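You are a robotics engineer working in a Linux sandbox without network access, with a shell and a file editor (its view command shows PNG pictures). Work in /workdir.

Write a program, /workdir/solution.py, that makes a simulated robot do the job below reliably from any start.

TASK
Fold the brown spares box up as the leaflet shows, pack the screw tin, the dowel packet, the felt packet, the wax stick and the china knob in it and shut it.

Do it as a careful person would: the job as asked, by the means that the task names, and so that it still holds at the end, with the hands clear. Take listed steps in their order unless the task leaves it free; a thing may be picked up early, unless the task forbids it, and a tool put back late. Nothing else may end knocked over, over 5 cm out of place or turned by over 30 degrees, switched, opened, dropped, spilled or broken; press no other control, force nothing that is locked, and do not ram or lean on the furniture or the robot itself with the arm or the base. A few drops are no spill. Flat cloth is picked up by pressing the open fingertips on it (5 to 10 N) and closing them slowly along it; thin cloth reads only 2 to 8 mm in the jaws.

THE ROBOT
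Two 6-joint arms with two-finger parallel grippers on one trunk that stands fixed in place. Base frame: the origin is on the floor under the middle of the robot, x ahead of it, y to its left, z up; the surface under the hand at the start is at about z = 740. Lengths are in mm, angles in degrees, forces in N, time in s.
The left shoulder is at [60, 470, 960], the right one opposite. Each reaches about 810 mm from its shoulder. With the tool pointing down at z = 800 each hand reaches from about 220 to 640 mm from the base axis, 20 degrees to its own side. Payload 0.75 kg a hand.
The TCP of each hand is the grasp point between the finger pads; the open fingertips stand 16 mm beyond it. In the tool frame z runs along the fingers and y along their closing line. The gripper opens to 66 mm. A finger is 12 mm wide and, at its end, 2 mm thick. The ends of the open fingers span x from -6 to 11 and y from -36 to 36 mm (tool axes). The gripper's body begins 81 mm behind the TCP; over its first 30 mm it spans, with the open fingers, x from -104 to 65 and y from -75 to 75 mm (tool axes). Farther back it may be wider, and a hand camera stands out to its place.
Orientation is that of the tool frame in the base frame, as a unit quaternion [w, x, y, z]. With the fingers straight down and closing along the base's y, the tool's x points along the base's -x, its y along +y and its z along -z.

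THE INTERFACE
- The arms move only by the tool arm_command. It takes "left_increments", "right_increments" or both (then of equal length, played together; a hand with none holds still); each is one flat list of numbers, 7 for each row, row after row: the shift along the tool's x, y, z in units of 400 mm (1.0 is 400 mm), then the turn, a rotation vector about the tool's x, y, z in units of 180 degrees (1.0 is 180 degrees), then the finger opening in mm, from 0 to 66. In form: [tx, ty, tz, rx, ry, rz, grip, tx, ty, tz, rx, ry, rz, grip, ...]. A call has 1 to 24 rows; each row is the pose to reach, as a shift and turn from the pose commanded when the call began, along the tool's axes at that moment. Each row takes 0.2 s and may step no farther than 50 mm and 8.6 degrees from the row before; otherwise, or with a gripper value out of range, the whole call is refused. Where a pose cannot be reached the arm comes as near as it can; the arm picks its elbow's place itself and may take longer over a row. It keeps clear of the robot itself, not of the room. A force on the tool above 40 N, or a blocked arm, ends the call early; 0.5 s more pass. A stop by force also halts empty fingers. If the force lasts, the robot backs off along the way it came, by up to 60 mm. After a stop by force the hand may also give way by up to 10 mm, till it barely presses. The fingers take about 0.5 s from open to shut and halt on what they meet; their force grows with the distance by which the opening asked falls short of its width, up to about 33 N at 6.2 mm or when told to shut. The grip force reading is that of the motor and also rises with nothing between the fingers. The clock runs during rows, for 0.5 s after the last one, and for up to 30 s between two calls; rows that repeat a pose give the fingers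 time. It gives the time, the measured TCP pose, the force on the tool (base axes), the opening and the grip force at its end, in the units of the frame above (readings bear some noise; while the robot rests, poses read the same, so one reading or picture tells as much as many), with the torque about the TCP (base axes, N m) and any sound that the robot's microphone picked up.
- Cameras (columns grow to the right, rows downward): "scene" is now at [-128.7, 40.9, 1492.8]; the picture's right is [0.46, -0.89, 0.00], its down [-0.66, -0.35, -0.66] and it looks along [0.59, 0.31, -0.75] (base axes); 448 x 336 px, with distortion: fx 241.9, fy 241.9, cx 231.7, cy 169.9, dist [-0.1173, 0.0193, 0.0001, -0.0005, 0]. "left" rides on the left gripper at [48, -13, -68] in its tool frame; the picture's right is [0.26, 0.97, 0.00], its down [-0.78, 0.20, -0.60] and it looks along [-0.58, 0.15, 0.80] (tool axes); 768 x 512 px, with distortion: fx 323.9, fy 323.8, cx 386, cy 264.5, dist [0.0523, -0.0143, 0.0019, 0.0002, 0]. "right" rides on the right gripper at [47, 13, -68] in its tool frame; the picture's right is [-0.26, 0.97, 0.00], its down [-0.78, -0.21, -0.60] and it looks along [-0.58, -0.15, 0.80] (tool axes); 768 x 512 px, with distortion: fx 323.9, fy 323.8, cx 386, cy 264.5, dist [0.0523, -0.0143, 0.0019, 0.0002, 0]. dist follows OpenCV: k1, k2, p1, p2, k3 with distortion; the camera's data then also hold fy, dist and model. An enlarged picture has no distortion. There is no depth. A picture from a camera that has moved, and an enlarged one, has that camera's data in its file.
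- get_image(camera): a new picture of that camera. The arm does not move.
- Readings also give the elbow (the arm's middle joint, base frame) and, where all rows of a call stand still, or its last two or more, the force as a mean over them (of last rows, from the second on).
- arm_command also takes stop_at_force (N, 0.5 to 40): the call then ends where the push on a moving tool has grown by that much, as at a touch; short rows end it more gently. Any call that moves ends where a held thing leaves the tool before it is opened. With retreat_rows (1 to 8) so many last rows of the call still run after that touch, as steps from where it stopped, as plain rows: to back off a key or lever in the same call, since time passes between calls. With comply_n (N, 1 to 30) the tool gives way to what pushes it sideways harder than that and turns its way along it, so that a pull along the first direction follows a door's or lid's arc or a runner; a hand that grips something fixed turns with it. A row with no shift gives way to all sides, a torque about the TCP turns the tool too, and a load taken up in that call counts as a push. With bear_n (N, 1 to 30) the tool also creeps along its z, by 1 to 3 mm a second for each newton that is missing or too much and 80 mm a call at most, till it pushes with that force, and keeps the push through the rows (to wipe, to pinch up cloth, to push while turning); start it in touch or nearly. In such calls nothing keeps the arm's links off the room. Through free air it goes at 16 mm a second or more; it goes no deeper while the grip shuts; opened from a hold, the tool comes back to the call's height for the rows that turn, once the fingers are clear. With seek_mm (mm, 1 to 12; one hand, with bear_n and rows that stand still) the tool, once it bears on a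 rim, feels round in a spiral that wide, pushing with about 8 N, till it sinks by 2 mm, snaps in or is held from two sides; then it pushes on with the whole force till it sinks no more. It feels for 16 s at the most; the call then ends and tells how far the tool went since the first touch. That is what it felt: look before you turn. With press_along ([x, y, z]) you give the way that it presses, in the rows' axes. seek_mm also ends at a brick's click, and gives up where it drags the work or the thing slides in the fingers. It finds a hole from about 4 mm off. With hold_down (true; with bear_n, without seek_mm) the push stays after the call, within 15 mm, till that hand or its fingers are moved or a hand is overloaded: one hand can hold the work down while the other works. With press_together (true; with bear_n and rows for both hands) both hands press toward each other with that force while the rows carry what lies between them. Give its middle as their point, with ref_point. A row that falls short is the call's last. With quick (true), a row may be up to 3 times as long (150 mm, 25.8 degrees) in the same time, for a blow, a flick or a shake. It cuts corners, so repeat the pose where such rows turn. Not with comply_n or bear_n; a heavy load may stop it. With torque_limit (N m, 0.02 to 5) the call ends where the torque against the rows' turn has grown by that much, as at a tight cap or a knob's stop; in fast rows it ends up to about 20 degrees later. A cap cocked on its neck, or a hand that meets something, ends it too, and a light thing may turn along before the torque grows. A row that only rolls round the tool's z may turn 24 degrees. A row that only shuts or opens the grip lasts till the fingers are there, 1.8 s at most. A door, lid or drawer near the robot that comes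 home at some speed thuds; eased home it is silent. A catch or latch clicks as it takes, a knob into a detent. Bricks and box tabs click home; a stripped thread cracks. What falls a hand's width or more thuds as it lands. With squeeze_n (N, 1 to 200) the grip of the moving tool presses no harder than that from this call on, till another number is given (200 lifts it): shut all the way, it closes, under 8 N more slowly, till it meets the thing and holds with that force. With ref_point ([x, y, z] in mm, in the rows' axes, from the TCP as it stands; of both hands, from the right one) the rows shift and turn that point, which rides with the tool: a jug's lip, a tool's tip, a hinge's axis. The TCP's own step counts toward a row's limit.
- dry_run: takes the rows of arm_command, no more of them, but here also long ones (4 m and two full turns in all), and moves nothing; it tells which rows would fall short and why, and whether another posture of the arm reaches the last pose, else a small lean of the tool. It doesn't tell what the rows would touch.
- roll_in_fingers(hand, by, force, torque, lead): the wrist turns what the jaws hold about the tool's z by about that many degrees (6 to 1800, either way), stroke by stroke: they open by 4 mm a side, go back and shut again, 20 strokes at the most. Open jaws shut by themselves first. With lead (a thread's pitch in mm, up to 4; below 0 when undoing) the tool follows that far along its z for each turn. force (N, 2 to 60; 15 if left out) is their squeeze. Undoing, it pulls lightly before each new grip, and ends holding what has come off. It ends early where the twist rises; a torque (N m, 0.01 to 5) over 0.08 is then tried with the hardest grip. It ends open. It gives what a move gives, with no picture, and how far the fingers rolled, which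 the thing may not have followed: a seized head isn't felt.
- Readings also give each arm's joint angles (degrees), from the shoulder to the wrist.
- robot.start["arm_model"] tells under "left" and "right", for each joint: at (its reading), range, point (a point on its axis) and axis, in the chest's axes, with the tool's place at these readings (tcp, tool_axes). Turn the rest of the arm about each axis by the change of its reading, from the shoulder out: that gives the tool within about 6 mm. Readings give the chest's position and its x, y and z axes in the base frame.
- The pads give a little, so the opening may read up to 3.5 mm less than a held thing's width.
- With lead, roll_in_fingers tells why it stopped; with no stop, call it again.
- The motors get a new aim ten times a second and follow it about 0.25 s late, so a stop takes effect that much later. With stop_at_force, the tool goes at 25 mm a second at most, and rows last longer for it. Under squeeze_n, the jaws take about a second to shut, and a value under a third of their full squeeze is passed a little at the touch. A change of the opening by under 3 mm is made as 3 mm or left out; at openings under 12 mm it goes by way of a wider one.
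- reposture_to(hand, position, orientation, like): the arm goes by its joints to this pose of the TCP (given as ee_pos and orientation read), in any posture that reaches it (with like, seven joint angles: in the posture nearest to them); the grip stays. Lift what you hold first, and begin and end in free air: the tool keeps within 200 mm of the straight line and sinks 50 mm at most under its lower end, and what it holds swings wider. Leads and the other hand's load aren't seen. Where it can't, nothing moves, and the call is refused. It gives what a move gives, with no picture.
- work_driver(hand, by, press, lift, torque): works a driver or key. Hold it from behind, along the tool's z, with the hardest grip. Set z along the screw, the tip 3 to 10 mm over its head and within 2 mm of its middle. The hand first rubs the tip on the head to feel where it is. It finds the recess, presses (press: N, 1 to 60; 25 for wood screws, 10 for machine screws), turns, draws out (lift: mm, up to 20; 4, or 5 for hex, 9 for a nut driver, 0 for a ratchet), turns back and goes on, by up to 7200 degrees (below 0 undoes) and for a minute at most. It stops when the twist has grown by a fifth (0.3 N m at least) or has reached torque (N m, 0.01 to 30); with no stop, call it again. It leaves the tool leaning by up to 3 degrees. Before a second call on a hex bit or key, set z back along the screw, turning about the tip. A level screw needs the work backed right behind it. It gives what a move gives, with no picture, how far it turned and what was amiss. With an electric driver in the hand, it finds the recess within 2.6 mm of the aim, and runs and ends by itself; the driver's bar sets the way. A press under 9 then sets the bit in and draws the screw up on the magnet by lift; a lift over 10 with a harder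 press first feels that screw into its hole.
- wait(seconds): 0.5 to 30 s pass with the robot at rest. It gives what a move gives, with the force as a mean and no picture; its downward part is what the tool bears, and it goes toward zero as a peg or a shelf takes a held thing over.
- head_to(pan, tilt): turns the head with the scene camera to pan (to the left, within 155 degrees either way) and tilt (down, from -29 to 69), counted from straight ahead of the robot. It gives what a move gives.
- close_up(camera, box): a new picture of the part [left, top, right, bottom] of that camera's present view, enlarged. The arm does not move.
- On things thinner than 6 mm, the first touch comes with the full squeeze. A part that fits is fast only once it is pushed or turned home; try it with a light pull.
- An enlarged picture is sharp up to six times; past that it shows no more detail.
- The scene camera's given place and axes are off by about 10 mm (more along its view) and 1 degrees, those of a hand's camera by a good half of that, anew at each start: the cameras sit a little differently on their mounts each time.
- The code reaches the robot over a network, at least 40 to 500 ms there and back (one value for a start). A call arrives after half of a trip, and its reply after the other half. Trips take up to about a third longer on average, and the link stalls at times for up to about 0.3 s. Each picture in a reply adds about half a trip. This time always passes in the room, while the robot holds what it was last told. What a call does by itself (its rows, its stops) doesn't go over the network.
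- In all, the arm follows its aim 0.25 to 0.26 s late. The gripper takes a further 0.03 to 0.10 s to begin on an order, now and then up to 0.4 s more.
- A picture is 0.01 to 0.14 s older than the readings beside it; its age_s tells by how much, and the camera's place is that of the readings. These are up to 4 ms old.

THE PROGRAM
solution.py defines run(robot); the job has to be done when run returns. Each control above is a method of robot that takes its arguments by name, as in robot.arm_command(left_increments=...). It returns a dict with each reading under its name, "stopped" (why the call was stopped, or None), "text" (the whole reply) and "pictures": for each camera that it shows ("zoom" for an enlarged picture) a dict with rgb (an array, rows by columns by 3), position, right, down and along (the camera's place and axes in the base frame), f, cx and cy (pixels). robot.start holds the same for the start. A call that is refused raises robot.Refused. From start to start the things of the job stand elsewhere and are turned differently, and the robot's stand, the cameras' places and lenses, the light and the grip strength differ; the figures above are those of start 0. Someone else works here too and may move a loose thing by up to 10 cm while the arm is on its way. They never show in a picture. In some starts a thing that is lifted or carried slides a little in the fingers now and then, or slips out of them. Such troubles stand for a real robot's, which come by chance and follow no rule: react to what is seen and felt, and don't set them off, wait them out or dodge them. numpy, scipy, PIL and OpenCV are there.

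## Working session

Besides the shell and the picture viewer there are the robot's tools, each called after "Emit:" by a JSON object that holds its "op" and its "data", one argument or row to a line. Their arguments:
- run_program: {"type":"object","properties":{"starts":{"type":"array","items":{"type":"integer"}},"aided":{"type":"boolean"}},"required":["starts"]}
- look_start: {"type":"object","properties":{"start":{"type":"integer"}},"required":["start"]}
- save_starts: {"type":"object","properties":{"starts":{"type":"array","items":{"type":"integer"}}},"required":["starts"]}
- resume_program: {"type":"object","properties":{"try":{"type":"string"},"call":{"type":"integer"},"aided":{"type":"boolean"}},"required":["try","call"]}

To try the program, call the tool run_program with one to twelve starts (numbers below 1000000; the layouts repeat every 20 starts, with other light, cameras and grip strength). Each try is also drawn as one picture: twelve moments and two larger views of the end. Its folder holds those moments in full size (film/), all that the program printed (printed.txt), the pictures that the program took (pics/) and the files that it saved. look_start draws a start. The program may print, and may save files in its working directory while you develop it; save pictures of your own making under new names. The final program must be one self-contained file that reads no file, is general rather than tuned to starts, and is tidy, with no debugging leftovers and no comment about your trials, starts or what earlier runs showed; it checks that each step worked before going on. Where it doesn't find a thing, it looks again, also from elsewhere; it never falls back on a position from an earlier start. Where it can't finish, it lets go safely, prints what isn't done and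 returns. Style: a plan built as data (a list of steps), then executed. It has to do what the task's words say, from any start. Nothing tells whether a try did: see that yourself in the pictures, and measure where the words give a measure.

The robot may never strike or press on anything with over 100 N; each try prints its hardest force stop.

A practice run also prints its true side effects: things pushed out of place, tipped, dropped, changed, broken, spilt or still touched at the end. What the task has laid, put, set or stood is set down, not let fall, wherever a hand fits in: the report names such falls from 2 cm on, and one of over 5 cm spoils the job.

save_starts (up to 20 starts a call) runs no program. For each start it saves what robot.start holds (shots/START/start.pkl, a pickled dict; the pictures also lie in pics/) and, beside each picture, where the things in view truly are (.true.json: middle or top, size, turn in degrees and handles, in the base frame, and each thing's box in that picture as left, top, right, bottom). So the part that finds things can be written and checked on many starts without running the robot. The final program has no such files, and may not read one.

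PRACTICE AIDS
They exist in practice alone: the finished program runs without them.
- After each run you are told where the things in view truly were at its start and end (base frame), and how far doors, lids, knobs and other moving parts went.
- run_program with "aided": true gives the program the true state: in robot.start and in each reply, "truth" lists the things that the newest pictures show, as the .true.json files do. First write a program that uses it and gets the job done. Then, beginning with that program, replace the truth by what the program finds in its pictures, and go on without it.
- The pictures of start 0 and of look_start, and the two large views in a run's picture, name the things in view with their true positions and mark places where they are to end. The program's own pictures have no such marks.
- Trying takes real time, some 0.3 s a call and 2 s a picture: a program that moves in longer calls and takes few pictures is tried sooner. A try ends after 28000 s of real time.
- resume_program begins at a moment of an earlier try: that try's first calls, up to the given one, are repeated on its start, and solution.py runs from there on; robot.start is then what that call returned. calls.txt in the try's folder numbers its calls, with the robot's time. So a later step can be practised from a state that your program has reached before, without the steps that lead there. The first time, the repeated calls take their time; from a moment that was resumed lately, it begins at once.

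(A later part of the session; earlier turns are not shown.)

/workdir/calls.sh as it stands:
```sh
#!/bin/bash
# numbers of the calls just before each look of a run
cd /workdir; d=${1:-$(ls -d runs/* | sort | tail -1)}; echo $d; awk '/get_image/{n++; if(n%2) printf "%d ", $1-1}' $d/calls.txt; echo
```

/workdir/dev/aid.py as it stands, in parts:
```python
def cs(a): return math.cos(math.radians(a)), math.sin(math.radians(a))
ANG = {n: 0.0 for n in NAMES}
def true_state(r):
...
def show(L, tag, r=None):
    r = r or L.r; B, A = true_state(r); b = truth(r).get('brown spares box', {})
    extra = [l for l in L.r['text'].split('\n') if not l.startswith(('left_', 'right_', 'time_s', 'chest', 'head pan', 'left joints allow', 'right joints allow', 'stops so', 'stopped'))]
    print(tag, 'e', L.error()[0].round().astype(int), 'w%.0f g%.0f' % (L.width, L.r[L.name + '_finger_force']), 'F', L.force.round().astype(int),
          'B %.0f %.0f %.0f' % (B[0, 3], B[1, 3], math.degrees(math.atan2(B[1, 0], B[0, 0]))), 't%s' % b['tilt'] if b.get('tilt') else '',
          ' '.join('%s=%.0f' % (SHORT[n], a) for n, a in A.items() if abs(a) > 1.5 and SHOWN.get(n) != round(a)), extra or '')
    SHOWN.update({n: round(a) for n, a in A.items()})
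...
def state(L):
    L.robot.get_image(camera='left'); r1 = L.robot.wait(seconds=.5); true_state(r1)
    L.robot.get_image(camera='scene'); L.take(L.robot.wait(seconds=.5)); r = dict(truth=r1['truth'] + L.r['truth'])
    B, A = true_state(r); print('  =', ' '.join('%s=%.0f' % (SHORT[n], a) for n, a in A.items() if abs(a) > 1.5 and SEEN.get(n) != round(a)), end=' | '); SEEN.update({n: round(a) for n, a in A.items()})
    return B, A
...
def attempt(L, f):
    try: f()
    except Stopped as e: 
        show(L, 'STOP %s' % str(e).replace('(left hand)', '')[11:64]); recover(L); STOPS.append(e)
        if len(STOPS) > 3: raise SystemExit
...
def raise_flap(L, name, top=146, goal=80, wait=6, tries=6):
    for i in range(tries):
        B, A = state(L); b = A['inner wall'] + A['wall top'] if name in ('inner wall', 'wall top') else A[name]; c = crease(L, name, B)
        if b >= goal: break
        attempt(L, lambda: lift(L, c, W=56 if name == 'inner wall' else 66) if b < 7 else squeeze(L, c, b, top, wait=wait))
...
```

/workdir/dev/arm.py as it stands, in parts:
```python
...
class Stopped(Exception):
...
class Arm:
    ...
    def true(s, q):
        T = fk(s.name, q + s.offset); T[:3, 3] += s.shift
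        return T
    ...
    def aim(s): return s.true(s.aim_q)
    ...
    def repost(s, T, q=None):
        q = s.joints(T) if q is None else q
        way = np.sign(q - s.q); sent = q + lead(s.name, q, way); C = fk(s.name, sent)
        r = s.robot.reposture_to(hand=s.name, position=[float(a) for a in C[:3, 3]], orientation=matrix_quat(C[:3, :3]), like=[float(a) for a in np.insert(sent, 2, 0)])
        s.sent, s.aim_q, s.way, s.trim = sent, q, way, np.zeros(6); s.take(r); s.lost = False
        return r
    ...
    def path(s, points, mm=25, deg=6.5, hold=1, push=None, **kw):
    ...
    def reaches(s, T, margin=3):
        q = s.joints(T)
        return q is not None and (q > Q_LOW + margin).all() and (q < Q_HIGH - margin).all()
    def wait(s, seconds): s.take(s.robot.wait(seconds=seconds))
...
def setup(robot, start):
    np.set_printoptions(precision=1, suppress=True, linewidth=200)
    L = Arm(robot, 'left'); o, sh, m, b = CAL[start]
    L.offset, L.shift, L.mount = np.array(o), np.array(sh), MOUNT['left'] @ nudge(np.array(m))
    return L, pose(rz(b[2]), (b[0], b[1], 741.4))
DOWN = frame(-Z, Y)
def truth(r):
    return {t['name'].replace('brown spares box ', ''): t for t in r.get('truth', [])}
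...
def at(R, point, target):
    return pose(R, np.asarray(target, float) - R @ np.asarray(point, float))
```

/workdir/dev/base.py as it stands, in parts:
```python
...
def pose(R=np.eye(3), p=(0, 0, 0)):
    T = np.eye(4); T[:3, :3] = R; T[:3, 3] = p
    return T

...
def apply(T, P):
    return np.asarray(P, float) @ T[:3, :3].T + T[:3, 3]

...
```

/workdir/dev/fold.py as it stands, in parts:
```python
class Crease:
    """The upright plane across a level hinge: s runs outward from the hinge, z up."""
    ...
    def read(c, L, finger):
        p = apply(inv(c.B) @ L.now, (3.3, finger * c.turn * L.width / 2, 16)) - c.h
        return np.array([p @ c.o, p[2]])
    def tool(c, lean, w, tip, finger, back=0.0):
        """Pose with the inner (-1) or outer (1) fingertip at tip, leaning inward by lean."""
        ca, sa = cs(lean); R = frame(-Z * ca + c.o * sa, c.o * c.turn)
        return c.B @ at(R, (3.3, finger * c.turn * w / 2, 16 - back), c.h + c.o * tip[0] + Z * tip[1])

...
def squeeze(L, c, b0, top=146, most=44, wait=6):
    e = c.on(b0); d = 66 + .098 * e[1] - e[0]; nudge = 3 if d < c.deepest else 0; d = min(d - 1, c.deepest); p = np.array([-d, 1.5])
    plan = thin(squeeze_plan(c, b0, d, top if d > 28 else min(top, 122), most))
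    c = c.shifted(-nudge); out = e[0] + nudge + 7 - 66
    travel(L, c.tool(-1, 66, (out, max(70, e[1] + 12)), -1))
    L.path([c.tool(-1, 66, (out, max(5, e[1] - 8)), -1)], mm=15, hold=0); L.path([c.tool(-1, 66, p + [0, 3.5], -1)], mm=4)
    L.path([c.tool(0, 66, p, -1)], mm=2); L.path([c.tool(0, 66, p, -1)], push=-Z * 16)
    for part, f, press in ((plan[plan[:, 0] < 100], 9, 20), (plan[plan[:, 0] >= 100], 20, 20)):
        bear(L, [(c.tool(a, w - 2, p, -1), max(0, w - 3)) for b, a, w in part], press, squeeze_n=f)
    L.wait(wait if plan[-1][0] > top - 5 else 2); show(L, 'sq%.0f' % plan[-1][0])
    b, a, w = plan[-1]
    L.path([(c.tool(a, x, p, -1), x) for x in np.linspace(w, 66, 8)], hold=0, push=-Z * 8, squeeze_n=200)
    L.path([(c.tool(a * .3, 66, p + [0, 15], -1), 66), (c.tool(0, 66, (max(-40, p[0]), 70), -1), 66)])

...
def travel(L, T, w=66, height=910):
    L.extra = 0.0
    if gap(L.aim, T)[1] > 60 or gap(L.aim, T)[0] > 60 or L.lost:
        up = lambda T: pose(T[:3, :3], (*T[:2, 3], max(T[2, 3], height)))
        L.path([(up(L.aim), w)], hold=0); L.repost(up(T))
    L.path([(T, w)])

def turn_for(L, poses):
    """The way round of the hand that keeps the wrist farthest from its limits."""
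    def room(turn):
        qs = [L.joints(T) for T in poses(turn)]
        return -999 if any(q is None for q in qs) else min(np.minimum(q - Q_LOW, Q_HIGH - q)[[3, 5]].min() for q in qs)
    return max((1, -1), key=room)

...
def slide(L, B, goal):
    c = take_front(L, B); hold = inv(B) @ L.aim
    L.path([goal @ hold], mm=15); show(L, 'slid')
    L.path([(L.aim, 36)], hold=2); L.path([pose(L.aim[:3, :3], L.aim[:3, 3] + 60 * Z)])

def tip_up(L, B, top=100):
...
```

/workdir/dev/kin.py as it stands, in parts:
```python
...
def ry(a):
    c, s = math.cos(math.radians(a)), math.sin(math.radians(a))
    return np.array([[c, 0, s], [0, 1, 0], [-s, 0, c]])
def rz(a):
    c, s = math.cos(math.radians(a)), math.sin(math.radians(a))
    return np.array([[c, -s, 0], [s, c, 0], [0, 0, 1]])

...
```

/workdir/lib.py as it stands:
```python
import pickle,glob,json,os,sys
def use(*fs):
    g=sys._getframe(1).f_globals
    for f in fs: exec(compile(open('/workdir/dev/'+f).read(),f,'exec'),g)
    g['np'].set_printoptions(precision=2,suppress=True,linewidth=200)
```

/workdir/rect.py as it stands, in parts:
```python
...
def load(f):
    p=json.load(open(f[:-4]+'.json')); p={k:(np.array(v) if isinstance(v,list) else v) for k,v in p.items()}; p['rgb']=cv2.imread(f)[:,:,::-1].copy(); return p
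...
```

Emit:
{"op": "resume_program", "data": {
  "try": "072_start1",
  "call": 847,
  "aided": true
}}

```text
start 1: the program ran to its end; ended at 1465 s after 50 calls; force stops 0; side effects: none; picture: runs/073_start1/film.png
truly, at the start (base frame, mm): brown spares box middle [451.0, 396.0, 741.0], turned 6.0 degrees; screw tin middle [453.0, 96.0, 753.0], turned -96.0 degrees; brown spares box inside top [451.0, 397.0, 743.0], turned 6.0 degrees; dowel packet middle [359.0, 80.0, 753.0], turned -90.0 degrees; felt packet middle [442.0, 12.0, 752.0], turned -104.0 degrees; wax stick middle [347.0, -35.0, 752.0], turned -101.0 degrees; china knob middle [437.0, -66.0, 756.0], turned -96.0 degrees; flat grey tray middle [399.0, 18.0, 745.0], turned -96.0 degrees; brown spares box inner wall middle [469.0, 226.0, 741.0], turned to -0.0 degrees (shut 90.0, open 0.0); brown spares box left front ear middle [339.0, 276.0, 741.0], turned to -0.0 degrees (shut 90.0, open 0.0); brown spares box wall top middle [466.0, 256.0, 741.0], turned to -0.0 degrees (shut 90.0, open 0.0); brown spares box left side middle [328.0, 383.0, 741.0], turned to 0.0 degrees (shut 90.0, open 0.0); brown spares box front wall middle [463.0, 287.0, 741.0], turned to -0.0 degrees (shut 90.0, open 0.0); brown spares box left back ear middle [317.0, 490.0, 741.0], turned to 0.0 degrees (shut 90.0, open 0.0)
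truly, at the end (base frame, mm): brown spares box middle [430.0, 370.0, 741.0], turned 0.0 degrees; screw tin middle [453.0, 96.0, 753.0], turned -96.0 degrees; brown spares box inside top [430.0, 372.0, 743.0], turned 0.0 degrees; dowel packet middle [359.0, 80.0, 753.0], turned -90.0 degrees; felt packet middle [442.0, 12.0, 752.0], turned -104.0 degrees; wax stick middle [347.0, -35.0, 752.0], turned -101.0 degrees; china knob middle [437.0, -66.0, 756.0], turned -96.0 degrees; brown spares box wall top middle [430.0, 291.0, 797.0], turned to 89.1 degrees (shut 90.0, open 0.0); brown spares box front wall middle [430.0, 288.0, 769.0], turned to 89.5 degrees (shut 90.0, open 0.0); brown spares box right side middle [527.0, 370.0, 769.0], turned to 89.2 degrees (shut 90.0, open 0.0); brown spares box left side middle [333.0, 369.0, 769.0], turned to 89.6 degrees (shut 90.0, open 0.0); brown spares box right back ear middle [497.0, 452.0, 769.0], turned to 83.8 degrees (shut 90.0, open 0.0); brown spares box left back ear middle [362.0, 450.0, 769.0], turned to 84.9 degrees (shut 90.0, open 0.0); brown spares box back wall middle [429.0, 475.0, 756.0], turned to 30.5 degrees (shut 90.0, open 0.0); flat grey tray middle [399.0, 18.0, 745.0], turned -96.0 degrees; brown spares box lid middle [429.0, 561.0, 815.0], turned to 5.6 degrees (shut 90.0, open 0.0)
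truly, parts that move: brown spares box inner wall turns from 90 (shut) to 0 (open) degrees: -0 at the start, -0 to 94.2 on the way, 91.5 at the end; brown spares box left front ear turns from 90 (shut) to 0 (open) degrees: -0 at the start, -0 to -0 on the way, -0 at the end; brown spares box wall top turns from 90 (shut) to 0 (open) degrees: -0 at the start, -0 to 92.3 on the way, 89.1 at the end; brown spares box left side turns from 90 (shut) to 0 (open) degrees: 0 at the start, 0 to 90 on the way, 89.6 at the end; brown spares box front wall turns from 90 (shut) to 0 (open) degrees: -0 at the start, -0 to 90.5 on the way, 89.5 at the end; brown spares box left back ear turns from 90 (shut) to 0 (open) degrees: 0 at the start, 0 to 92.5 on the way, 84.9 at the end; brown spares box right side turns from 90 (shut) to 0 (open) degrees: 89.7 at the start, 89.1 to 89.7 on the way, 89.2 at the end; brown spares box right back ear turns from 90 (shut) to 0 (open) degrees: 79.2 at the start, 79.1 to 91.9 on the way, 83.8 at the end
  = rs=90 lbe=84 rbe=79 fw=90 wt=86 iw=93 rlw=70 lf=46 | sq107 e [-1  0  0] w34 g0 F [ 1  3 20] B 423 254 6  ls=90 rs=90 lbe=84 rbe=79 fw=90 wt=86 iw=93 rlw=70 lf=114 
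  = ls=90 wt=88 lf=62 | slid e [ 0  0 -1] w9 g14 F [ 1  0 -2] B 431 370 0  wt=89 lf=62 
  = wt=90 | tip25 e [ 1 -1  1] w9 g22 F [ 1  0 -1] B 431 384 0 t21 wt=91 bw=12 ld=9 
tip50 e [ 1 -3  4] w11 g22 F [-3 -2  6] B 431 416 0 t40 rs=89 rbe=80 wt=92 bw=20 ld=20 
tip75 e [0 1 2] w10 g22 F [-1  0  3] B 430 456 -0 t67 lbe=88 rbe=88 wt=89 bw=64 ld=6 
tip100 e [ 0  4 10] w10 g22 F [-7 -1 17] B 429 496 -0 t93 lbe=92 rbe=92 bw=91 
down e [0 0 0] w8 g20 F [-4  1  0] B 430 370 0  lbe=85 rbe=84 bw=31 
  = rs=89 lbe=85 rbe=84 wt=89 bw=30 ld=6 |
```

```bash
cd /workdir; python - <<'E'
s=open('dev/fold.py').read()
s=s.replace("""    L.path([(c.tool(a, x, p, -1), x) for x in np.linspace(w, 66, 8)], hold=0, push=-Z * 8, squeeze_n=200)
    L.path([(c.tool(a * .3, 66, p + [0, 15], -1), 66), (c.tool(0, 66, (max(-40, p[0]), 70), -1), 66)])""",
"""    L.path([(c.tool(a * (1 - .75 * f), w + (66 - w) * f, p, -1), w + (66 - w) * f) for f in np.linspace(0, 1, 9)], hold=0, push=-Z * 8, squeeze_n=200)
    L.path([(c.tool(a * .2, 66, p + [0, 15], -1), 66), (c.tool(0, 66, (max(-40, p[0]), 70), -1), 66)])""")
s+='''
def shut(L, B, A):
    """Pushes the lid over by the crease of its flap."""
    V = lambda a: np.array(cs(a)); c = Crease(B, (0, 81.6), (0, 1), 0, 1)
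    def poses(t): c.turn = t; return [c.tool(a, 0, p, 1) for a, p in ((0, (170, 130)), (0, (0, 210)), (0, (-150, 60)))]
    c.turn = turn_for(L, poses); c.h += 3.3 * 0
    def go(points, tag, push=0, **kw):
        L.path(points, mm=10, deg=4, hold=0, push=-Z * push, **kw); print(c.read(L, -1).round(), end=' '); show(L, tag)
    K = lambda bw, ld, r=153.6: 54.8 * V(bw) + r * V(bw + ld) + 1.4 * V(bw + ld - 90)
    bw, ld = A['back wall'], A['lid']; p = K(bw, ld)
    travel(L, c.tool(0, 0, p + [25, 70], 1), 0, 1000); L.path([c.tool(0, 0, p + [25, -25], 1)])
    go([c.tool(-20, 0, p + [-5, -25], 1)], 'under')
    for b, l, a in ((55, 8, -15), (70, 9, -5), (88, 10, 10)): go([c.tool(a, 0, K(b, l, 132), 1)], 'b%d' % b)
    for l, a in ((25, 25), (40, 25), (55, 10), (65, 0), (75, 0), (83, 0), (91, 0)): go([c.tool(a, 0, K(90, l - k, 132), 1) for k in (5, 0)], 'l%d' % l)
    go([L.aim] * 3, 'press', 12); L.path([pose(L.aim[:3, :3], L.aim[:3, 3] + 100 * Z)], mm=8); show(L, 'off'); L.wait(5); show(L, 'later')
'''
open('dev/fold.py','w').write(s)
E
cat > dev/e1.py <<'E'
def run(robot):
    L,B=setup(robot,1); L.lost=True; ANG.update({'front wall':89.5,'wall top':86,'inner wall':93})
    B,A=state(L); attempt(L,lambda:slide(L,B,pose(rz(0),(430,340,741.5))))
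    for n in ('lid flap','left lid wing','right lid wing'): raise_flap(L,n,150,84,wait=1,tries=3)
    B,A=state(L); attempt(L,lambda:slide(L,B,pose(rz(0),(430,390,741.5))))
    B,A=state(L); attempt(L,lambda:tip_up(L,B))
    B,A=state(L); attempt(L,lambda:shut(L,B,A))
    state(L)
E
./b.sh base.py kin.py vis.py box.py arm.py aid.py fold.py e1.py
```

```text
(no output)
```

Emit:
{"op": "resume_program", "data": {
  "try": "072_start1",
  "call": 847,
  "aided": true
}}

```text
start 1: the program ran to its end; ended at 1652 s after 174 calls; force stops 0; side effects: spares tray was pushed out of place; picture: runs/074_start1/film.png
truly, at the start (base frame, mm): brown spares box middle [451.0, 396.0, 741.0], turned 6.0 degrees; screw tin middle [453.0, 96.0, 753.0], turned -96.0 degrees; brown spares box inside top [451.0, 397.0, 743.0], turned 6.0 degrees; dowel packet middle [359.0, 80.0, 753.0], turned -90.0 degrees; felt packet middle [442.0, 12.0, 752.0], turned -104.0 degrees; wax stick middle [347.0, -35.0, 752.0], turned -101.0 degrees; china knob middle [437.0, -66.0, 756.0], turned -96.0 degrees; flat grey tray middle [399.0, 18.0, 745.0], turned -96.0 degrees; brown spares box inner wall middle [469.0, 226.0, 741.0], turned to -0.0 degrees (shut 90.0, open 0.0); brown spares box left front ear middle [339.0, 276.0, 741.0], turned to -0.0 degrees (shut 90.0, open 0.0); brown spares box wall top middle [466.0, 256.0, 741.0], turned to -0.0 degrees (shut 90.0, open 0.0); brown spares box left side middle [328.0, 383.0, 741.0], turned to 0.0 degrees (shut 90.0, open 0.0); brown spares box front wall middle [463.0, 287.0, 741.0], turned to -0.0 degrees (shut 90.0, open 0.0); brown spares box left back ear middle [317.0, 490.0, 741.0], turned to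 0.0 degrees (shut 90.0, open 0.0)
truly, at the end (base frame, mm): brown spares box middle [421.0, 51.0, 747.0], turned -2.0 degrees; screw tin middle [436.0, -70.0, 753.0], turned -92.0 degrees; brown spares box inside top [421.0, 53.0, 748.0], turned -2.0 degrees; dowel packet middle [344.0, -91.0, 753.0], turned -87.0 degrees; felt packet middle [430.0, -155.0, 752.0], turned -100.0 degrees; wax stick middle [338.0, -207.0, 752.0], turned -98.0 degrees; china knob middle [429.0, -233.0, 756.0], turned -92.0 degrees; brown spares box lid flap middle [428.0, 322.0, 829.0], turned to 89.3 degrees (shut 90.0, open 0.0); brown spares box lid middle [426.0, 258.0, 781.0], turned to 4.7 degrees (shut 90.0, open 0.0); brown spares box right lid wing middle [519.0, 251.0, 803.0], turned to 88.2 degrees (shut 90.0, open 0.0); brown spares box left lid wing middle [334.0, 256.0, 803.0], turned to 87.8 degrees (shut 90.0, open 0.0); brown spares box wall top middle [419.0, -24.0, 807.0], turned to 89.1 degrees (shut 90.0, open 0.0); brown spares box left front ear middle [351.0, -24.0, 779.0], turned to 89.6 degrees (shut 90.0, open 0.0); brown spares box inner wall middle [419.0, -22.0, 779.0], turned to 90.1 degrees (shut 90.0, open 0.0); brown spares box front wall middle [418.0, -29.0, 779.0], turned to 89.5 degrees (shut 90.0, open 0.0); brown spares box left side middle [324.0, 55.0, 774.0], turned to 89.6 degrees (shut 90.0, open 0.0)
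truly, parts that move: brown spares box inner wall turns from 90 (shut) to 0 (open) degrees: -0 at the start, -0 to 91.5 on the way, 90.1 at the end; brown spares box left front ear turns from 90 (shut) to 0 (open) degrees: -0 at the start, -0 to 89.6 on the way, 89.6 at the end; brown spares box wall top turns from 90 (shut) to 0 (open) degrees: -0 at the start, -0 to 92.7 on the way, 89.1 at the end; brown spares box left side turns from 90 (shut) to 0 (open) degrees: 0 at the start, 0 to 89.9 on the way, 89.6 at the end; brown spares box front wall turns from 90 (shut) to 0 (open) degrees: -0 at the start, -0 to 90.5 on the way, 89.5 at the end; brown spares box left back ear turns from 90 (shut) to 0 (open) degrees: 0 at the start, 0 to 91.6 on the way, 85.2 at the end; brown spares box right lid wing turns from 90 (shut) to 0 (open) degrees: 69.9 at the start, 69.8 to 154.9 on the way, 88.2 at the end; brown spares box lid flap turns from 90 (shut) to 0 (open) degrees: 46.2 at the start, 46.2 to 158 on the way, 89.3 at the end
  = rs=90 lbe=84 rbe=79 fw=90 wt=86 iw=93 rlw=70 lf=46 | slid e [ 0  0 -1] w9 g10 F [ 3 -2 -1] B 432 340 1  ls=90 rs=90 lbe=84 rbe=79 fw=90 wt=89 iw=93 rlw=70 lf=46 
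  = ls=90 wt=89 | sq149 e [-2  1  0] w13 g0 F [ 0  4 20] B 432 339 1  lf=158 
  = lf=89 |   =  | lifted e [-5  0  0] w53 g6 F [-8  0 17] B 432 335 0  llw=57 lf=89 
  = llw=29 | sq122 e [-3  0 -1] w20 g0 F [-6  1 21] B 435 334 -1  llw=124 
  = llw=70 | sq150 e [-3  0 -1] w21 g0 F [-7  0 22] B 435 334 -1  llw=155 
  = llw=88 | sq150 e [-2  0 -1] w21 g0 F [ 5  0 18] B 436 334 -1  llw=88 rlw=155 
  = rlw=88 |   =  | slid e [-1 -1  0] w9 g14 F [ 4 -1 -2] B 430 389 0  wt=91 rlw=88 
  = wt=91 iw=89 | tip25 e [0 0 0] w9 g22 F [ 3 -1 -2] B 431 408 -0 t21 wt=92 iw=88 bw=12 
tip50 e [1 0 4] w11 g22 F [-1 -2  6] B 431 448 -0 t39 rs=89 rbe=80 wt=93 bw=19 
tip75 e [1 1 2] w10 g22 F [-2 -1  4] B 431 486 -0 t67 lbe=88 rbe=88 wt=89 iw=92 bw=64 ld=6 
tip100 e [ 1  4 10] w10 g21 F [-4 -2 16] B 431 530 -0 t93 lbe=92 rbe=91 bw=91 
down e [ 1 -1  0] w8 g20 F [-2  2  0] B 431 388 -0  lbe=85 rbe=84 bw=31 
  = rs=89 lbe=85 rbe=84 wt=89 iw=92 bw=31 ld=6 | [167.  92.] under e [ 0  1 -1] w0 g16 F [-3 -2  0] B 431 383 -0   
[ 93. 161.] b55 e [-1  1 -1] w0 g17 F [ 3  2 -2] B 433 362 1  lbe=87 rbe=86 bw=50 ld=9 
[ 46. 180.] b70 e [1 1 0] w0 g16 F [ 2  1 -1] B 434 333 0  rbe=87 bw=54 ld=10 
[-15. 186.] b88 e [0 0 0] w0 g16 F [-3  1  0] B 434 280 1  bw=56 ld=11 
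[-52. 177.] l25 e [1 3 2] w0 g16 F [-2  3  3] B 432 226 -0  bw=51 
[-82. 158.] l40 e [1 2 1] w0 g16 F [-3  4  2] B 425 169 -2  lbe=86 rbe=86 bw=42 ld=10 
[-106.  134.] l55 e [1 1 2] w0 g17 F [1 2 3] B 423 121 -3  lbe=85 rbe=84 bw=34 ld=8 
[-117.  114.] l65 e [1 2 2] w0 g15 F [2 2 2] B 422 95 -3  rbe=83 bw=28 ld=7 
[-126.   92.] l75 e [1 1 1] w0 g16 F [1 3 3] B 421 73 -3  rbe=82 bw=22 ld=5 
[-129.   73.] l83 e [2 2 1] w0 g16 F [1 1 3] B 421 63 -3 t1 rbe=80 bw=18 lf=92 
[-130.   55.] l91 e [1 2 1] w0 g16 F [2 2 3] B 420 56 -3 t3 bw=15 lf=98 
[-131.   48.] press e [-4  1 -6] w0 g16 F [ 1 -1  3] B 421 53 -2 t5 bw=16 
off e [ 0 -2  1] w0 g16 F [ 0  0 -2] B 421 52 -1 t4 bw=18 lf=89 
later e [ 1 -2  3] w0 g16 F [ 0  0 -2] B 421 52 -1 t4  
  = rbe=80 bw=18 ld=5 |
```

```bash
cd /workdir; cat dev/kin.py | head -50; cat > t9.py <<'E'
from lib import *; import json, glob
use('base.py','kin.py')
import lib
globals().update({k:v for k,v in vars(lib).items() if not k.startswith('_')})
for s in range(20):
    T={}
    for f in glob.glob(f'shots/{s}/pics/*.true.json'):
        d=json.load(open(f)); d=d if isinstance(d,list) else d.get('things',d)
        for t in d: T[t['name']]=t
    row=[]
    for n in ('screw tin','dowel packet','felt packet','wax stick','china knob','flat grey tray'):
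        t=T.get(n)
        if not t: row.append('-'); continue
        c=np.array(t['centre']); need=np.degrees(np.arcsin(np.clip((np.hypot(c[0]-60,c[1]-470)-590)/200,0,1)))
        row.append('%4.0f%5.0f%5.0f t%2.0f'%(c[0],c[1],t['yaw'],need))
    print('%2d'%s,' |'.join(row))
print(T['china knob'],T['screw tin'])
E
python t9.py
```

```text
SIDE = {'left': -1, 'right': 1}
Q_LOW = np.array([-175, -104, 2, -175, -105, -175.])
Q_HIGH = np.array([175, 70, 178, 175, 126, 175.])
TOOL_AXES = np.array([[0, 0, 1], [0, 1, 0], [-1, 0, 0.]])

def rx(a):
    c, s = math.cos(math.radians(a)), math.sin(math.radians(a))
    return np.array([[1, 0, 0], [0, c, -s], [0, s, c]])
def ry(a):
    c, s = math.cos(math.radians(a)), math.sin(math.radians(a))
    return np.array([[c, 0, s], [0, 1, 0], [-s, 0, c]])
def rz(a):
    c, s = math.cos(math.radians(a)), math.sin(math.radians(a))
    return np.array([[c, -s, 0], [s, c, 0], [0, 0, 1]])

def chain(name, q):
    m = SIDE[name]
    S = np.array([60, -470. * m, 960])
    R1 = rz(m * q[0]); R2 = R1 @ ry(q[1]); E = S + R2 @ [59.55, 0, 300]
    R3 = R2 @ ry(q[2] - 90); W = E + R3[:, 0] * 300
    R4 = R3 @ rx(m * q[3]); R5 = R4 @ ry(q[4]); R6 = R5 @ rx(m * q[5])
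    T = pose(R6 @ TOOL_AXES, W + R6[:, 0] * 199.7)
    axes = np.array([m * Z, R1[:, 1], R1[:, 1], m * R3[:, 0], R4[:, 1], m * R5[:, 0]])
    return T, np.array([S, S, E, W, W, W]), axes

def fk(name, q):
    return chain(name, q)[0]

def ik(name, T, near=None):
    m = SIDE[name]
    R6 = T[:3, :3] @ TOOL_AXES.T
    d = T[:3, 3] - 199.7 * R6[:, 0] - [60, -470. * m, 960]
    a, b, L = math.hypot(59.55, 300), 300., np.linalg.norm(d)
    if L > a + b - 0.01 or L < 80:
        return None
    phi = math.degrees(math.atan2(d[1], d[0]))
    up = math.degrees(math.atan2(d[2], math.hypot(d[0], d[1])))
    A = math.degrees(math.acos((a * a + L * L - b * b) / (2 * a * L)))
    B = math.degrees(math.acos((b * b + L * L - a * a) / (2 * b * L)))
    q2 = 90 - up - A - math.degrees(math.atan2(59.55, 300))
    q3 = B - up + 90 - q2
    M = (rz(phi) @ ry(q2 + q3 - 90)).T @ R6
    out = []
    for s in (1, -1):
        q5 = s * math.degrees(math.acos(np.clip(M[0, 0], -1, 1)))
        q4 = math.degrees(math.atan2(s * M[1, 0], -s * M[2, 0]))
        q6 = math.degrees(math.atan2(s * M[0, 1], s * M[0, 2]))
        out.append(np.array([m * phi, q2, q3, m * q4, q5, m * q6]))
    return out[0] if near is None else min(out, key=lambda q: np.abs(q - near)[3:].sum())
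 0  464  103  -92 t 0 | 371   82  -86 t 0 | 458   19 -100 t 3 | 366  -34  -97 t 0 | 457  -59  -92 t21 | 414   22  -92 t 0
 1  453   96  -96 t 0 | 359   80  -90 t 0 | 442   12 -104 t 2 | 347  -35 -101 t 0 | 437  -66  -96 t19 | 399   18  -96 t 0
 2  475  -79  132 t29 | 527    1  138 t21 | 420  -14  124 t 4 | 450   88  127 t 0 | 366   43  132 t 0 | 454   14  132 t 4
 3  462  111  -85 t 0 | 373   78  -79 t 0 | 468   27  -93 t 4 | 384  -38  -90 t 4 | 477  -51  -85 t23 | 424   24  -85 t 0
 4  487  -39  176 t22 | 469   54 -178 t 0 | 403  -32  168 t 5 | 353   62  171 t 0 | 325  -28  176 t 0 | 408   12  176 t 0
 5  387  -89   71 t17 | 482  -96   77 t35 | 417  -10   63 t 2 | 521   14   66 t17 | 441   65   71 t 0 | 458  -26   71 t13
 6  525  -54  179 t34 | 502   39 -175 t 8 | 440  -50  171 t16 | 386   41  174 t 0 | 362  -51  179 t 3 | 443   -6  179 t 6
 7  457   99  -93 t 0 | 363   80  -87 t 0 | 450   15 -101 t 3 | 357  -36  -98 t 0 | 447  -63  -93 t20 |-
 8  463  124 -100 t 0 | 368  116  -94 t 0 | 446   41 -108 t 0 | 348    2 -105 t 0 | 434  -36 -100 t11 | 403   51 -100 t 0
 9  378  -69  113 t10 | 453  -11  119 t 9 | 347   10  105 t 0 | 408   96  108 t 0 | 314   81  113 t 0 | 388   25  113 t 0
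10  403  -66   92 t13 | 495  -38   98 t23 | 403   19   84 t 0 | 491   78   87 t 0 | 398   97   92 t 0 | 447   18   92 t 1
11  489  -63  160 t28 | 497   32  166 t 8 | 410  -33  152 t 7 | 388   71  155 t 0 | 336   -8  160 t 0 | 427    8  160 t 0
12  551  -50 -173 t39 | 515   38 -167 t11 | 467  -59  179 t23 | 400   23 -178 t 0 | 389  -71 -173 t12 | 463  -15 -173 t12
13  513  -65  176 t34 | 495   29 -178 t 8 | 429  -57  168 t15 | 379   37  171 t 0 | 351  -53  176 t 2 | 434  -13  176 t 6
14  460   99  -87 t 0 | 369   69  -81 t 0 | 462   14  -95 t 5 | 375  -47  -92 t 4 | 468  -64  -87 t24 | 418   13  -87 t 0
15  521   59  -96 t 8 | 427   44  -90 t 0 | 511  -25 -104 t23 | 416  -72 -101 t17 | 505 -103  -96 t43 | 467  -19  -96 t13
16  406   44  -19 t 0 | 400  -51  -13 t 9 | 486   15  -27 t10 | 510  -88  -24 t39 | 560   -8  -19 t31 | 470  -26  -19 t16
17  534   16 -158 t19 | 476   92 -152 t 0 | 455  -14 -166 t10 | 369   48 -163 t 0 | 383  -46 -158 t 5 |-
18  372  -31   68 t 0 | 466  -43   74 t19 | 406   47   60 t 0 | 510   65   63 t 4 | 433  120   68 t 0 | 446   29   68 t 0
19  477  126  -90 t 0 | 385  101  -84 t 0 | 475   41  -98 t 2 | 385  -15  -95 t 0 | 477  -37  -90 t19 | 431   43  -90 t 0
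{'name': 'china knob', 'centre': [477.0, -37.0, 756.0], 'size': [33.0, 33.0, 24.0], 'yaw': -90.0, 'tilt': 0, 'foot_top_z': [744.0, 768.0]} {'name': 'screw tin', 'centre': [477.0, 126.0, 753.0], 'size': [49.0, 49.0, 19.0], 'yaw': -90.0, 'tilt': 0, 'foot_top_z': [744.0, 763.0], 'box': [2, -5, 82, 51]}
```

```bash
cd /workdir; ./calls.sh | tail -1 | awk '{print $(NF-2), $(NF-1), $NF}'; cat >> dev/aid.py <<'E'
def pack_aided(L, B):
    T0 = truth(L.robot.get_image(camera='scene')); T0.update(truth(L.r))
    for name, spot, w in (('screw tin', (-45, 32), 49), ('dowel packet', (38, 32), 34), ('felt packet', (-52, -32), 40), ('wax stick', (2, -30), 22), ('china knob', (52, -32), 33)):
        t = dict(ITEMS1)[name]; p = np.array([*t[:2], 745.5]); yaw = t[2]
        for tilt in range(0, 50, 5):
            R = rz(yaw + 180) @ ry(-tilt) @ DOWN; R = R @ rz(180)
            if L.reaches(at(R, (3.3, 0, 16), p + 70 * Z), 8) and L.reaches(at(R, (3.3, 0, 16), p), 8): break
        G = at(R, (3.3, 0, 16), p + Z * tilt * .12); up = lambda T, h: pose(T[:3, :3], T[:3, 3] + h * Z)
        travel(L, up(G, 70), 66, 880); L.path([G], mm=12); L.path([(G, 0)], hold=6, squeeze_n=8); show(L, name + str(tilt))
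        D = at(rz(90) @ ry(-tilt) @ DOWN @ rz(180), (3.3, 0, 16), apply(B, (*spot, 3 + tilt * .12)))
        L.path([up(G, 85), up(D, 85)], mm=35); L.path([D], mm=12); L.path([(D, L.width + 14)], hold=3); L.path([up(D, 85)])
ITEMS1 = {'screw tin': (453, 96, -96), 'dowel packet': (359, 80, -90), 'felt packet': (442, 12, -104), 'wax stick': (347, -35, -101), 'china knob': (437, -66, -96)}
E
python - <<'E'
s=open('/workdir/dev/fold.py').read()
s=s[:s.index('def shut(')]
s+='''def shut(L, B, A):
    """Pushes the lid over by the crease of its flap."""
    V = lambda a: np.array(cs(a)); c = Crease(B, (0, 81.6), (0, 1), 0, 1)
    def poses(t): c.turn = t; return [c.tool(a, 0, p, 1) for a, p in ((-20, (170, 100)), (30, (0, 200)), (0, (-150, 60)))]
    c.turn = turn_for(L, poses); y0 = B[1, 3]
    def go(points, tag, push=0, **kw):
        L.path(points, mm=10, deg=4, hold=0, push=-Z * push, **kw); print(c.read(L, -1).round(), end=' '); show(L, tag)
        if abs(true_state(L.r)[0][1, 3] - y0) > 40: raise Stopped('           slides')
    K = lambda bw, ld, r=153.6: 54.8 * V(bw) + r * V(bw + ld) + 1.4 * V(bw + ld - 90)
    def F(bw, ld, a, reach=25, deep=0):
        """The closed fingers lie across the lid's corner."""
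        return c.tool(a, 0, K(bw, ld, 155 - deep) + (2 + reach * .17) * V(a) + reach * V(a - 90), 1)
    bw, ld = A['back wall'], A['lid']; p = K(bw, ld)
    travel(L, c.tool(0, 0, p + [25, 70], 1), 0, 1000); L.path([c.tool(0, 0, p + [25, -25], 1)])
    go([c.tool(-20, 0, p + [-5, -25], 1)], 'under')
    for b, l, a in ((55, 8, -15), (70, 9, -5)): go([c.tool(a, 0, K(b, l, 132), 1)], 'b%d' % b)
    go([F(80, 10, 10), F(90, 10, 25)], 'b90')
    for l, a in ((20, 40), (35, 45), (50, 45)): go([F(90, l - k, a - k, deep=2) for k in (5, 0)], 'l%d' % l)
    go([c.tool(20, 0, K(90, 55, 140), 1)], 'l55')
    for l, a in ((65, 0), (72, 0), (78, 0), (84, 0), (91, 0)): go([c.tool(a, 0, K(90, l - k, 138), 1) for k in (3, 0)], 'l%d' % l)
    go([L.aim] * 3, 'press', 12); L.path([pose(L.aim[:3, :3], L.aim[:3, 3] + 100 * Z)], mm=8); show(L, 'off'); L.wait(5); show(L, 'later')
'''
open('/workdir/dev/fold.py','w').write(s)
E
cat > dev/e1.py <<'E'
def run(robot):
    L,B=setup(robot,1); L.lost=True; ANG.update({'front wall':89.5,'wall top':89,'inner wall':91,'lid':6,'back wall':31})
    B,A=state(L); attempt(L,lambda:pack_aided(L,B))
    B,A=state(L); attempt(L,lambda:shut(L,B,A))
    state(L)
E
./b.sh base.py kin.py vis.py box.py arm.py aid.py fold.py e1.py
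```

```text
979 995 1017
```

```bash
cd /workdir; sed -i 's/ry(-tilt) @ DOWN/ry(tilt) @ DOWN/g' dev/aid.py; ./b.sh base.py kin.py vis.py box.py arm.py aid.py fold.py e1.py
```

```text
(no output)
```

Emit:
{"op": "resume_program", "data": {
  "try": "074_start1",
  "call": 995,
  "aided": true
}}

```text
start 1: the program crashed; ended at 1634 s after 16 calls; force stops 0; side effects: none; picture: runs/075_start1/film.png
truly, at the start (base frame, mm): brown spares box middle [451.0, 396.0, 741.0], turned 6.0 degrees; screw tin middle [453.0, 96.0, 753.0], turned -96.0 degrees; brown spares box inside top [451.0, 397.0, 743.0], turned 6.0 degrees; dowel packet middle [359.0, 80.0, 753.0], turned -90.0 degrees; felt packet middle [442.0, 12.0, 752.0], turned -104.0 degrees; wax stick middle [347.0, -35.0, 752.0], turned -101.0 degrees; china knob middle [437.0, -66.0, 756.0], turned -96.0 degrees; flat grey tray middle [399.0, 18.0, 745.0], turned -96.0 degrees; brown spares box inner wall middle [469.0, 226.0, 741.0], turned to -0.0 degrees (shut 90.0, open 0.0); brown spares box left front ear middle [339.0, 276.0, 741.0], turned to -0.0 degrees (shut 90.0, open 0.0); brown spares box wall top middle [466.0, 256.0, 741.0], turned to -0.0 degrees (shut 90.0, open 0.0); brown spares box left side middle [328.0, 383.0, 741.0], turned to 0.0 degrees (shut 90.0, open 0.0); brown spares box front wall middle [463.0, 287.0, 741.0], turned to -0.0 degrees (shut 90.0, open 0.0); brown spares box left back ear middle [317.0, 490.0, 741.0], turned to 0.0 degrees (shut 90.0, open 0.0)
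truly, at the end (base frame, mm): brown spares box middle [426.0, 388.0, 741.0], turned 0.0 degrees; screw tin middle [383.0, 423.0, 753.0], turned -88.0 degrees; brown spares box inside top [426.0, 390.0, 743.0], turned 0.0 degrees; dowel packet middle [356.0, 79.0, 753.0], turned -89.0 degrees; felt packet middle [440.0, 12.0, 752.0], turned -103.0 degrees; wax stick middle [346.0, -36.0, 752.0], turned -100.0 degrees; china knob middle [436.0, -66.0, 756.0], turned -95.0 degrees; brown spares box left back ear middle [358.0, 469.0, 769.0], turned to 84.8 degrees (shut 90.0, open 0.0); brown spares box left side middle [329.0, 388.0, 769.0], turned to 89.1 degrees (shut 90.0, open 0.0); brown spares box wall top middle [426.0, 310.0, 797.0], turned to 89.1 degrees (shut 90.0, open 0.0); brown spares box back wall middle [425.0, 494.0, 756.0], turned to 30.7 degrees (shut 90.0, open 0.0); brown spares box front wall middle [426.0, 307.0, 769.0], turned to 89.5 degrees (shut 90.0, open 0.0); brown spares box right back ear middle [493.0, 470.0, 769.0], turned to 83.9 degrees (shut 90.0, open 0.0); brown spares box left lid wing middle [332.0, 569.0, 834.0], turned to 87.8 degrees (shut 90.0, open 0.0); brown spares box right side middle [523.0, 389.0, 769.0], turned to 89.2 degrees (shut 90.0, open 0.0); brown spares box lid middle [425.0, 579.0, 815.0], turned to 5.7 degrees (shut 90.0, open 0.0)
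truly, parts that move: brown spares box inner wall turns from 90 (shut) to 0 (open) degrees: -0 at the start, -0 to -0 on the way, -0 at the end; brown spares box left front ear turns from 90 (shut) to 0 (open) degrees: -0 at the start, -0 to -0 on the way, -0 at the end; brown spares box wall top turns from 90 (shut) to 0 (open) degrees: -0 at the start, -0 to 92.7 on the way, 89.1 at the end; brown spares box left side turns from 90 (shut) to 0 (open) degrees: 0 at the start, 0 to 89.9 on the way, 89.1 at the end; brown spares box front wall turns from 90 (shut) to 0 (open) degrees: -0 at the start, -0 to 90.5 on the way, 89.5 at the end; brown spares box left back ear turns from 90 (shut) to 0 (open) degrees: 0 at the start, 0 to 91.6 on the way, 84.8 at the end; brown spares box right lid wing turns from 90 (shut) to 0 (open) degrees: 69.9 at the start, 69.8 to 154.9 on the way, 88.2 at the end; brown spares box lid flap turns from 90 (shut) to 0 (open) degrees: 46.2 at the start, 46.2 to 158 on the way, 88.9 at the end
  = ls=90 rs=89 lbe=85 rbe=84 fw=90 wt=89 iw=91 bw=31 ld=6 | screw tin0 e [ 0  0 -2] w48 g7 F [-1  1  3] B 431 388 -0  ls=90 rs=89 lbe=85 rbe=84 fw=90 wt=89 iw=91 bw=31 ld=6 
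Traceback (most recent call last):
  File "solution.py", line 669, in run
    B,A=state(L); attempt(L,lambda:pack_aided(L,B))
                  ~~~~~~~^^^^^^^^^^^^^^^^^^^^^^^^^^
  File "solution.py", line 417, in attempt
    try: f()
         ~^^
  File "solution.py", line 669, in <lambda>
    B,A=state(L); attempt(L,lambda:pack_aided(L,B))
                                   ~~~~~~~~~~^^^^^
  File "solution.py", line 454, in pack_aided
    travel(L, up(G, 70), 66, 880); L.path([G], mm=12); L.path([(G, 0)], hold=6, squeeze_n=8); show(L, name + str(tilt))
    ~~~~~~^^^^^^^^^^^^^^^^^^^^^^^
  File "solution.py", line 591, in travel
    L.path([(up(L.aim), w)], hold=0); L.repost(up(T))
                                      ~~~~~~~~^^^^^^^
  File "solution.py", line 305, in repost
    r = s.robot.reposture_to(hand=s.name, position=[float(a) for a in C[:3, 3]], orientation=matrix_quat(C[:3, :3]), like=[float(a) for a in np.insert(sent, 2, 0)])
Refused: it found no way there; nothing moved
```

```bash
cd /workdir; python - <<'E'
s=open('/workdir/dev/aid.py').read()
s=s.replace("    T0 = truth(L.robot.get_image(camera='scene')); T0.update(truth(L.r))\n","    Arm(L.robot,'right').repost(pose(DOWN,(350,-450,1000)))\n")
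open('/workdir/dev/aid.py','w').write(s)
E
./b.sh base.py kin.py vis.py box.py arm.py aid.py fold.py e1.py
```

```text
(no output)
```

Emit:
{"op": "resume_program", "data": {
  "try": "074_start1",
  "call": 995,
  "aided": true
}}

```text
start 1: the program ran to its end; ended at 1757 s after 75 calls; force stops 0; side effects: none; picture: runs/076_start1/film.png
truly, at the start (base frame, mm): brown spares box middle [451.0, 396.0, 741.0], turned 6.0 degrees; screw tin middle [453.0, 96.0, 753.0], turned -96.0 degrees; brown spares box inside top [451.0, 397.0, 743.0], turned 6.0 degrees; dowel packet middle [359.0, 80.0, 753.0], turned -90.0 degrees; felt packet middle [442.0, 12.0, 752.0], turned -104.0 degrees; wax stick middle [347.0, -35.0, 752.0], turned -101.0 degrees; china knob middle [437.0, -66.0, 756.0], turned -96.0 degrees; flat grey tray middle [399.0, 18.0, 745.0], turned -96.0 degrees; brown spares box inner wall middle [469.0, 226.0, 741.0], turned to -0.0 degrees (shut 90.0, open 0.0); brown spares box left front ear middle [339.0, 276.0, 741.0], turned to -0.0 degrees (shut 90.0, open 0.0); brown spares box wall top middle [466.0, 256.0, 741.0], turned to -0.0 degrees (shut 90.0, open 0.0); brown spares box left side middle [328.0, 383.0, 741.0], turned to 0.0 degrees (shut 90.0, open 0.0); brown spares box front wall middle [463.0, 287.0, 741.0], turned to -0.0 degrees (shut 90.0, open 0.0); brown spares box left back ear middle [317.0, 490.0, 741.0], turned to 0.0 degrees (shut 90.0, open 0.0)
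truly, at the end (base frame, mm): felt packet middle [422.0, 68.0, 752.0], turned -104.0 degrees; brown spares box lid middle [446.0, 339.0, 812.0], turned to 78.0 degrees (shut 90.0, open 0.0); brown spares box lid flap middle [440.0, 254.0, 807.0], turned to 73.0 degrees (shut 90.0, open 0.0); brown spares box left lid wing middle [353.0, 339.0, 792.0], turned to 89.3 degrees (shut 90.0, open 0.0); brown spares box right lid wing middle [537.0, 325.0, 792.0], turned to 89.2 degrees (shut 90.0, open 0.0); brown spares box back wall middle [451.0, 414.0, 769.0], turned to 90.4 degrees (shut 90.0, open 0.0); brown spares box front wall middle [439.0, 252.0, 769.0], turned to 89.5 degrees (shut 90.0, open 0.0); brown spares box left side middle [350.0, 340.0, 769.0], turned to 91.2 degrees (shut 90.0, open 0.0); brown spares box right side middle [541.0, 326.0, 769.0], turned to 91.2 degrees (shut 90.0, open 0.0); box leaflet middle [765.0, 190.0, 873.0], turned -90.0 degrees; flat grey tray middle [378.0, 22.0, 745.0], turned -96.0 degrees
truly, parts that move: brown spares box inner wall turns from 90 (shut) to 0 (open) degrees: -0 at the start, -0 to 90.2 on the way, 89.8 at the end; brown spares box left front ear turns from 90 (shut) to 0 (open) degrees: -0 at the start, -0 to 89.6 on the way, 89.6 at the end; brown spares box wall top turns from 90 (shut) to 0 (open) degrees: -0 at the start, -0 to 89.5 on the way, 89.5 at the end; brown spares box left side turns from 90 (shut) to 0 (open) degrees: 0 at the start, 0 to 91.2 on the way, 91.2 at the end; brown spares box front wall turns from 90 (shut) to 0 (open) degrees: -0 at the start, -0 to 89.5 on the way, 89.5 at the end; brown spares box left back ear turns from 90 (shut) to 0 (open) degrees: 0 at the start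, 0 to 90 on the way, 90 at the end; brown spares box right side turns from 90 (shut) to 0 (open) degrees: 89.2 at the start, 89.1 to 91.2 on the way, 91.2 at the end; brown spares box right back ear turns from 90 (shut) to 0 (open) degrees: 83.9 at the start, 82.9 to 104.2 on the way, 104.2 at the end
  = ls=90 rs=89 lbe=85 rbe=84 fw=90 wt=89 iw=91 bw=31 ld=6 | screw tin0 e [-2 -1 -2] w48 g7 F [0 0 3] B 431 388 -0  ls=90 rs=89 lbe=85 rbe=84 fw=90 wt=89 iw=91 bw=31 ld=6 
dowel packet0 e [-1  0 -2] w33 g6 F [-2  1  4] B 425 388 0  ls=89 
felt packet15 e [-2  0 -3] w0 g9 F [-2  2  1] B 425 388 0   
wax stick5 e [-1  1 -3] w22 g6 F [0 0 4] B 425 388 0   
china knob45 e [ 1 -2  2] w32 g6 F [-1 -1  4] B 425 389 1   
  = ls=89 lfe=90 rfe=90 rbe=83 iw=90 bw=27 | [176.  83.] under e [-1  3  0] w0 g16 F [-2  0  1] B 439 388 -2  lfe=90 rfe=90 rbe=83 iw=90 bw=28 ld=5 llw=88 rlw=88 lf=89 
[ 94. 162.] b55 e [1 1 0] w0 g16 F [ 4  2 -1] B 439 378 -2  lbe=87 rbe=87 bw=54 ld=9 
[ 47. 183.] b70 e [1 1 2] w0 g16 F [3 2 2] B 439 377 -3  lbe=88 rbe=88 bw=66 ld=13 
[ -8. 192.] b90 e [2 2 5] w0 g16 F [-4  1  4] B 439 377 -3  lbe=89 rbe=89 fw=89 bw=76 ld=23 
[-30. 188.] l20 e [2 0 4] w0 g15 F [-1  2  4] B 439 377 -3  lbe=88 rbe=88 bw=70 ld=40 
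[-62. 172.] l35 e [2 2 4] w0 g15 F [-2  2  4] B 439 378 -3  bw=69 ld=56 
[-81. 170.] l50 e [ 8 12 29] w0 g16 F [-6 11 30] B 444 364 -3  rbe=95 fw=90 bw=71 llw=86 rlw=87 
[-106.  158.] l55 e [ 8  8 22] w0 g16 F [ 2  5 16] B 444 353 -4  rbe=104 bw=74 ld=55 llw=87 
[-124.  117.] l65 e [0 0 3] w0 g16 F [1 0 3] B 444 353 -4  ls=91 bw=90 llw=90 rlw=90 
[-130.  101.] l72 e [1 1 3] w0 g15 F [1 0 3] B 444 353 -4  ld=64 
[-135.   87.] l78 e [1 0 3] w0 g16 F [0 2 6] B 444 353 -4  ld=72 
[-136.   86.] l84 e [ 5  1 16] w0 g16 F [-5  5 27] B 448 347 -6  fw=89 bw=86 ld=77 lf=83 
STOP slides e [ 5  1 16] w0 g16 F [-5  5 27] B 448 347 -6   
  = ls=91 rs=91 lbe=90 rbe=104 wt=90 bw=90 ld=78 llw=89 rlw=89 lf=73 |
```

```bash
cd /workdir; ./calls.sh | tail -1 | awk '{print $(NF-2), $(NF-1), $NF}'; python - <<'E'
s=open('/workdir/dev/fold.py').read()
s=s[:s.index('def shut(')]
s+='''def shut(L, B, A):
    """Pushes the lid over with one finger and steers its flap in with the other."""
    V = lambda a: np.array(cs(a)); c = Crease(B, (0, 81.6), (0, 1), 0, 1)
    def poses(t): c.turn = t; return [c.tool(a, 0, p, 1) for a, p in ((-20, (170, 100)), (0, (0, 200)), (25, (-150, 60)))]
    c.turn = turn_for(L, poses); y0 = B[1, 3]
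    def go(points, tag, push=0, **kw):
        L.path(points, mm=10, deg=4, hold=0, push=-Z * push, **kw); print(c.read(L, 1).round(), end=' '); show(L, tag)
        c.B = true_state(L.r)[0]
        if abs(c.B[1, 3] - y0) > 60: raise Stopped('           slides')
    K = lambda bw, ld, r=153.6: 54.8 * V(bw) + r * V(bw + ld) + 1.4 * V(bw + ld - 90)
    bw, ld = A['back wall'], A['lid']; p = K(bw, ld)
    travel(L, c.tool(-15, 66, p + [30, 60], 1), 66, 1000); L.path([c.tool(-20, 66, p + [5, -22], 1)])
    go([c.tool(-20, 66, K(b, 8) + [-8, -20], 1) for b in np.linspace(bw, 55, 4)], 'b55')
    go([c.tool(-20, 66, K(65, 10, 138), 1), c.tool(-15, 66, K(78, 11, 135), 1), c.tool(-10, 66, K(90, 13, 131), 1)], 'b90')
    for l, a, r in ((30, -5, 126), (45, 5, 123), (58, 15, 122)): go([c.tool(a - k * .5, 66, K(90, l - k, r + k * .2), 1) for k in (10, 5, 0)], 'l%d' % l)
    def both(l, f, r=28):
        a = K(90, l, 124); b = K(90, l) - 1.4 * V(l) + r * V(90 + l + f) + 1.4 * V(l + f); d = a - b; w = np.linalg.norm(d)
        return c.tool(math.degrees(math.atan2(d[1], d[0])), w, a, 1), w
    go([both(62, 70), both(64, 90), both(66, 112)] + [both(66, 112)] * 2, 'flap')
    go([both(l, 112) for l in (69, 72, 75)], 'in')
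    go([(c.tool(15, 66, K(90, 76, 124), 1), 66)] * 2, 'free')
    for l in (83, 91): go([c.tool(8, 66, K(90, l, 126), 1)], 'l%d' % l)
    go([L.aim] * 3, 'press', 12); L.path([pose(L.aim[:3, :3], L.aim[:3, 3] + 100 * Z)], mm=8); show(L, 'off'); L.wait(15); show(L, 'later')
'''
open('/workdir/dev/fold.py','w').write(s)
E
cat > dev/e1.py <<'E'
def run(robot):
    L,B=setup(robot,1); L.lost=True; ANG.update({'front wall':89.5,'wall top':89,'inner wall':91,'lid':6,'back wall':27})
    B,A=state(L); attempt(L,lambda:shut(L,B,A))
    state(L)
E
./b.sh base.py kin.py vis.py box.py arm.py aid.py fold.py e1.py
```

```text
995 1045 1066
```

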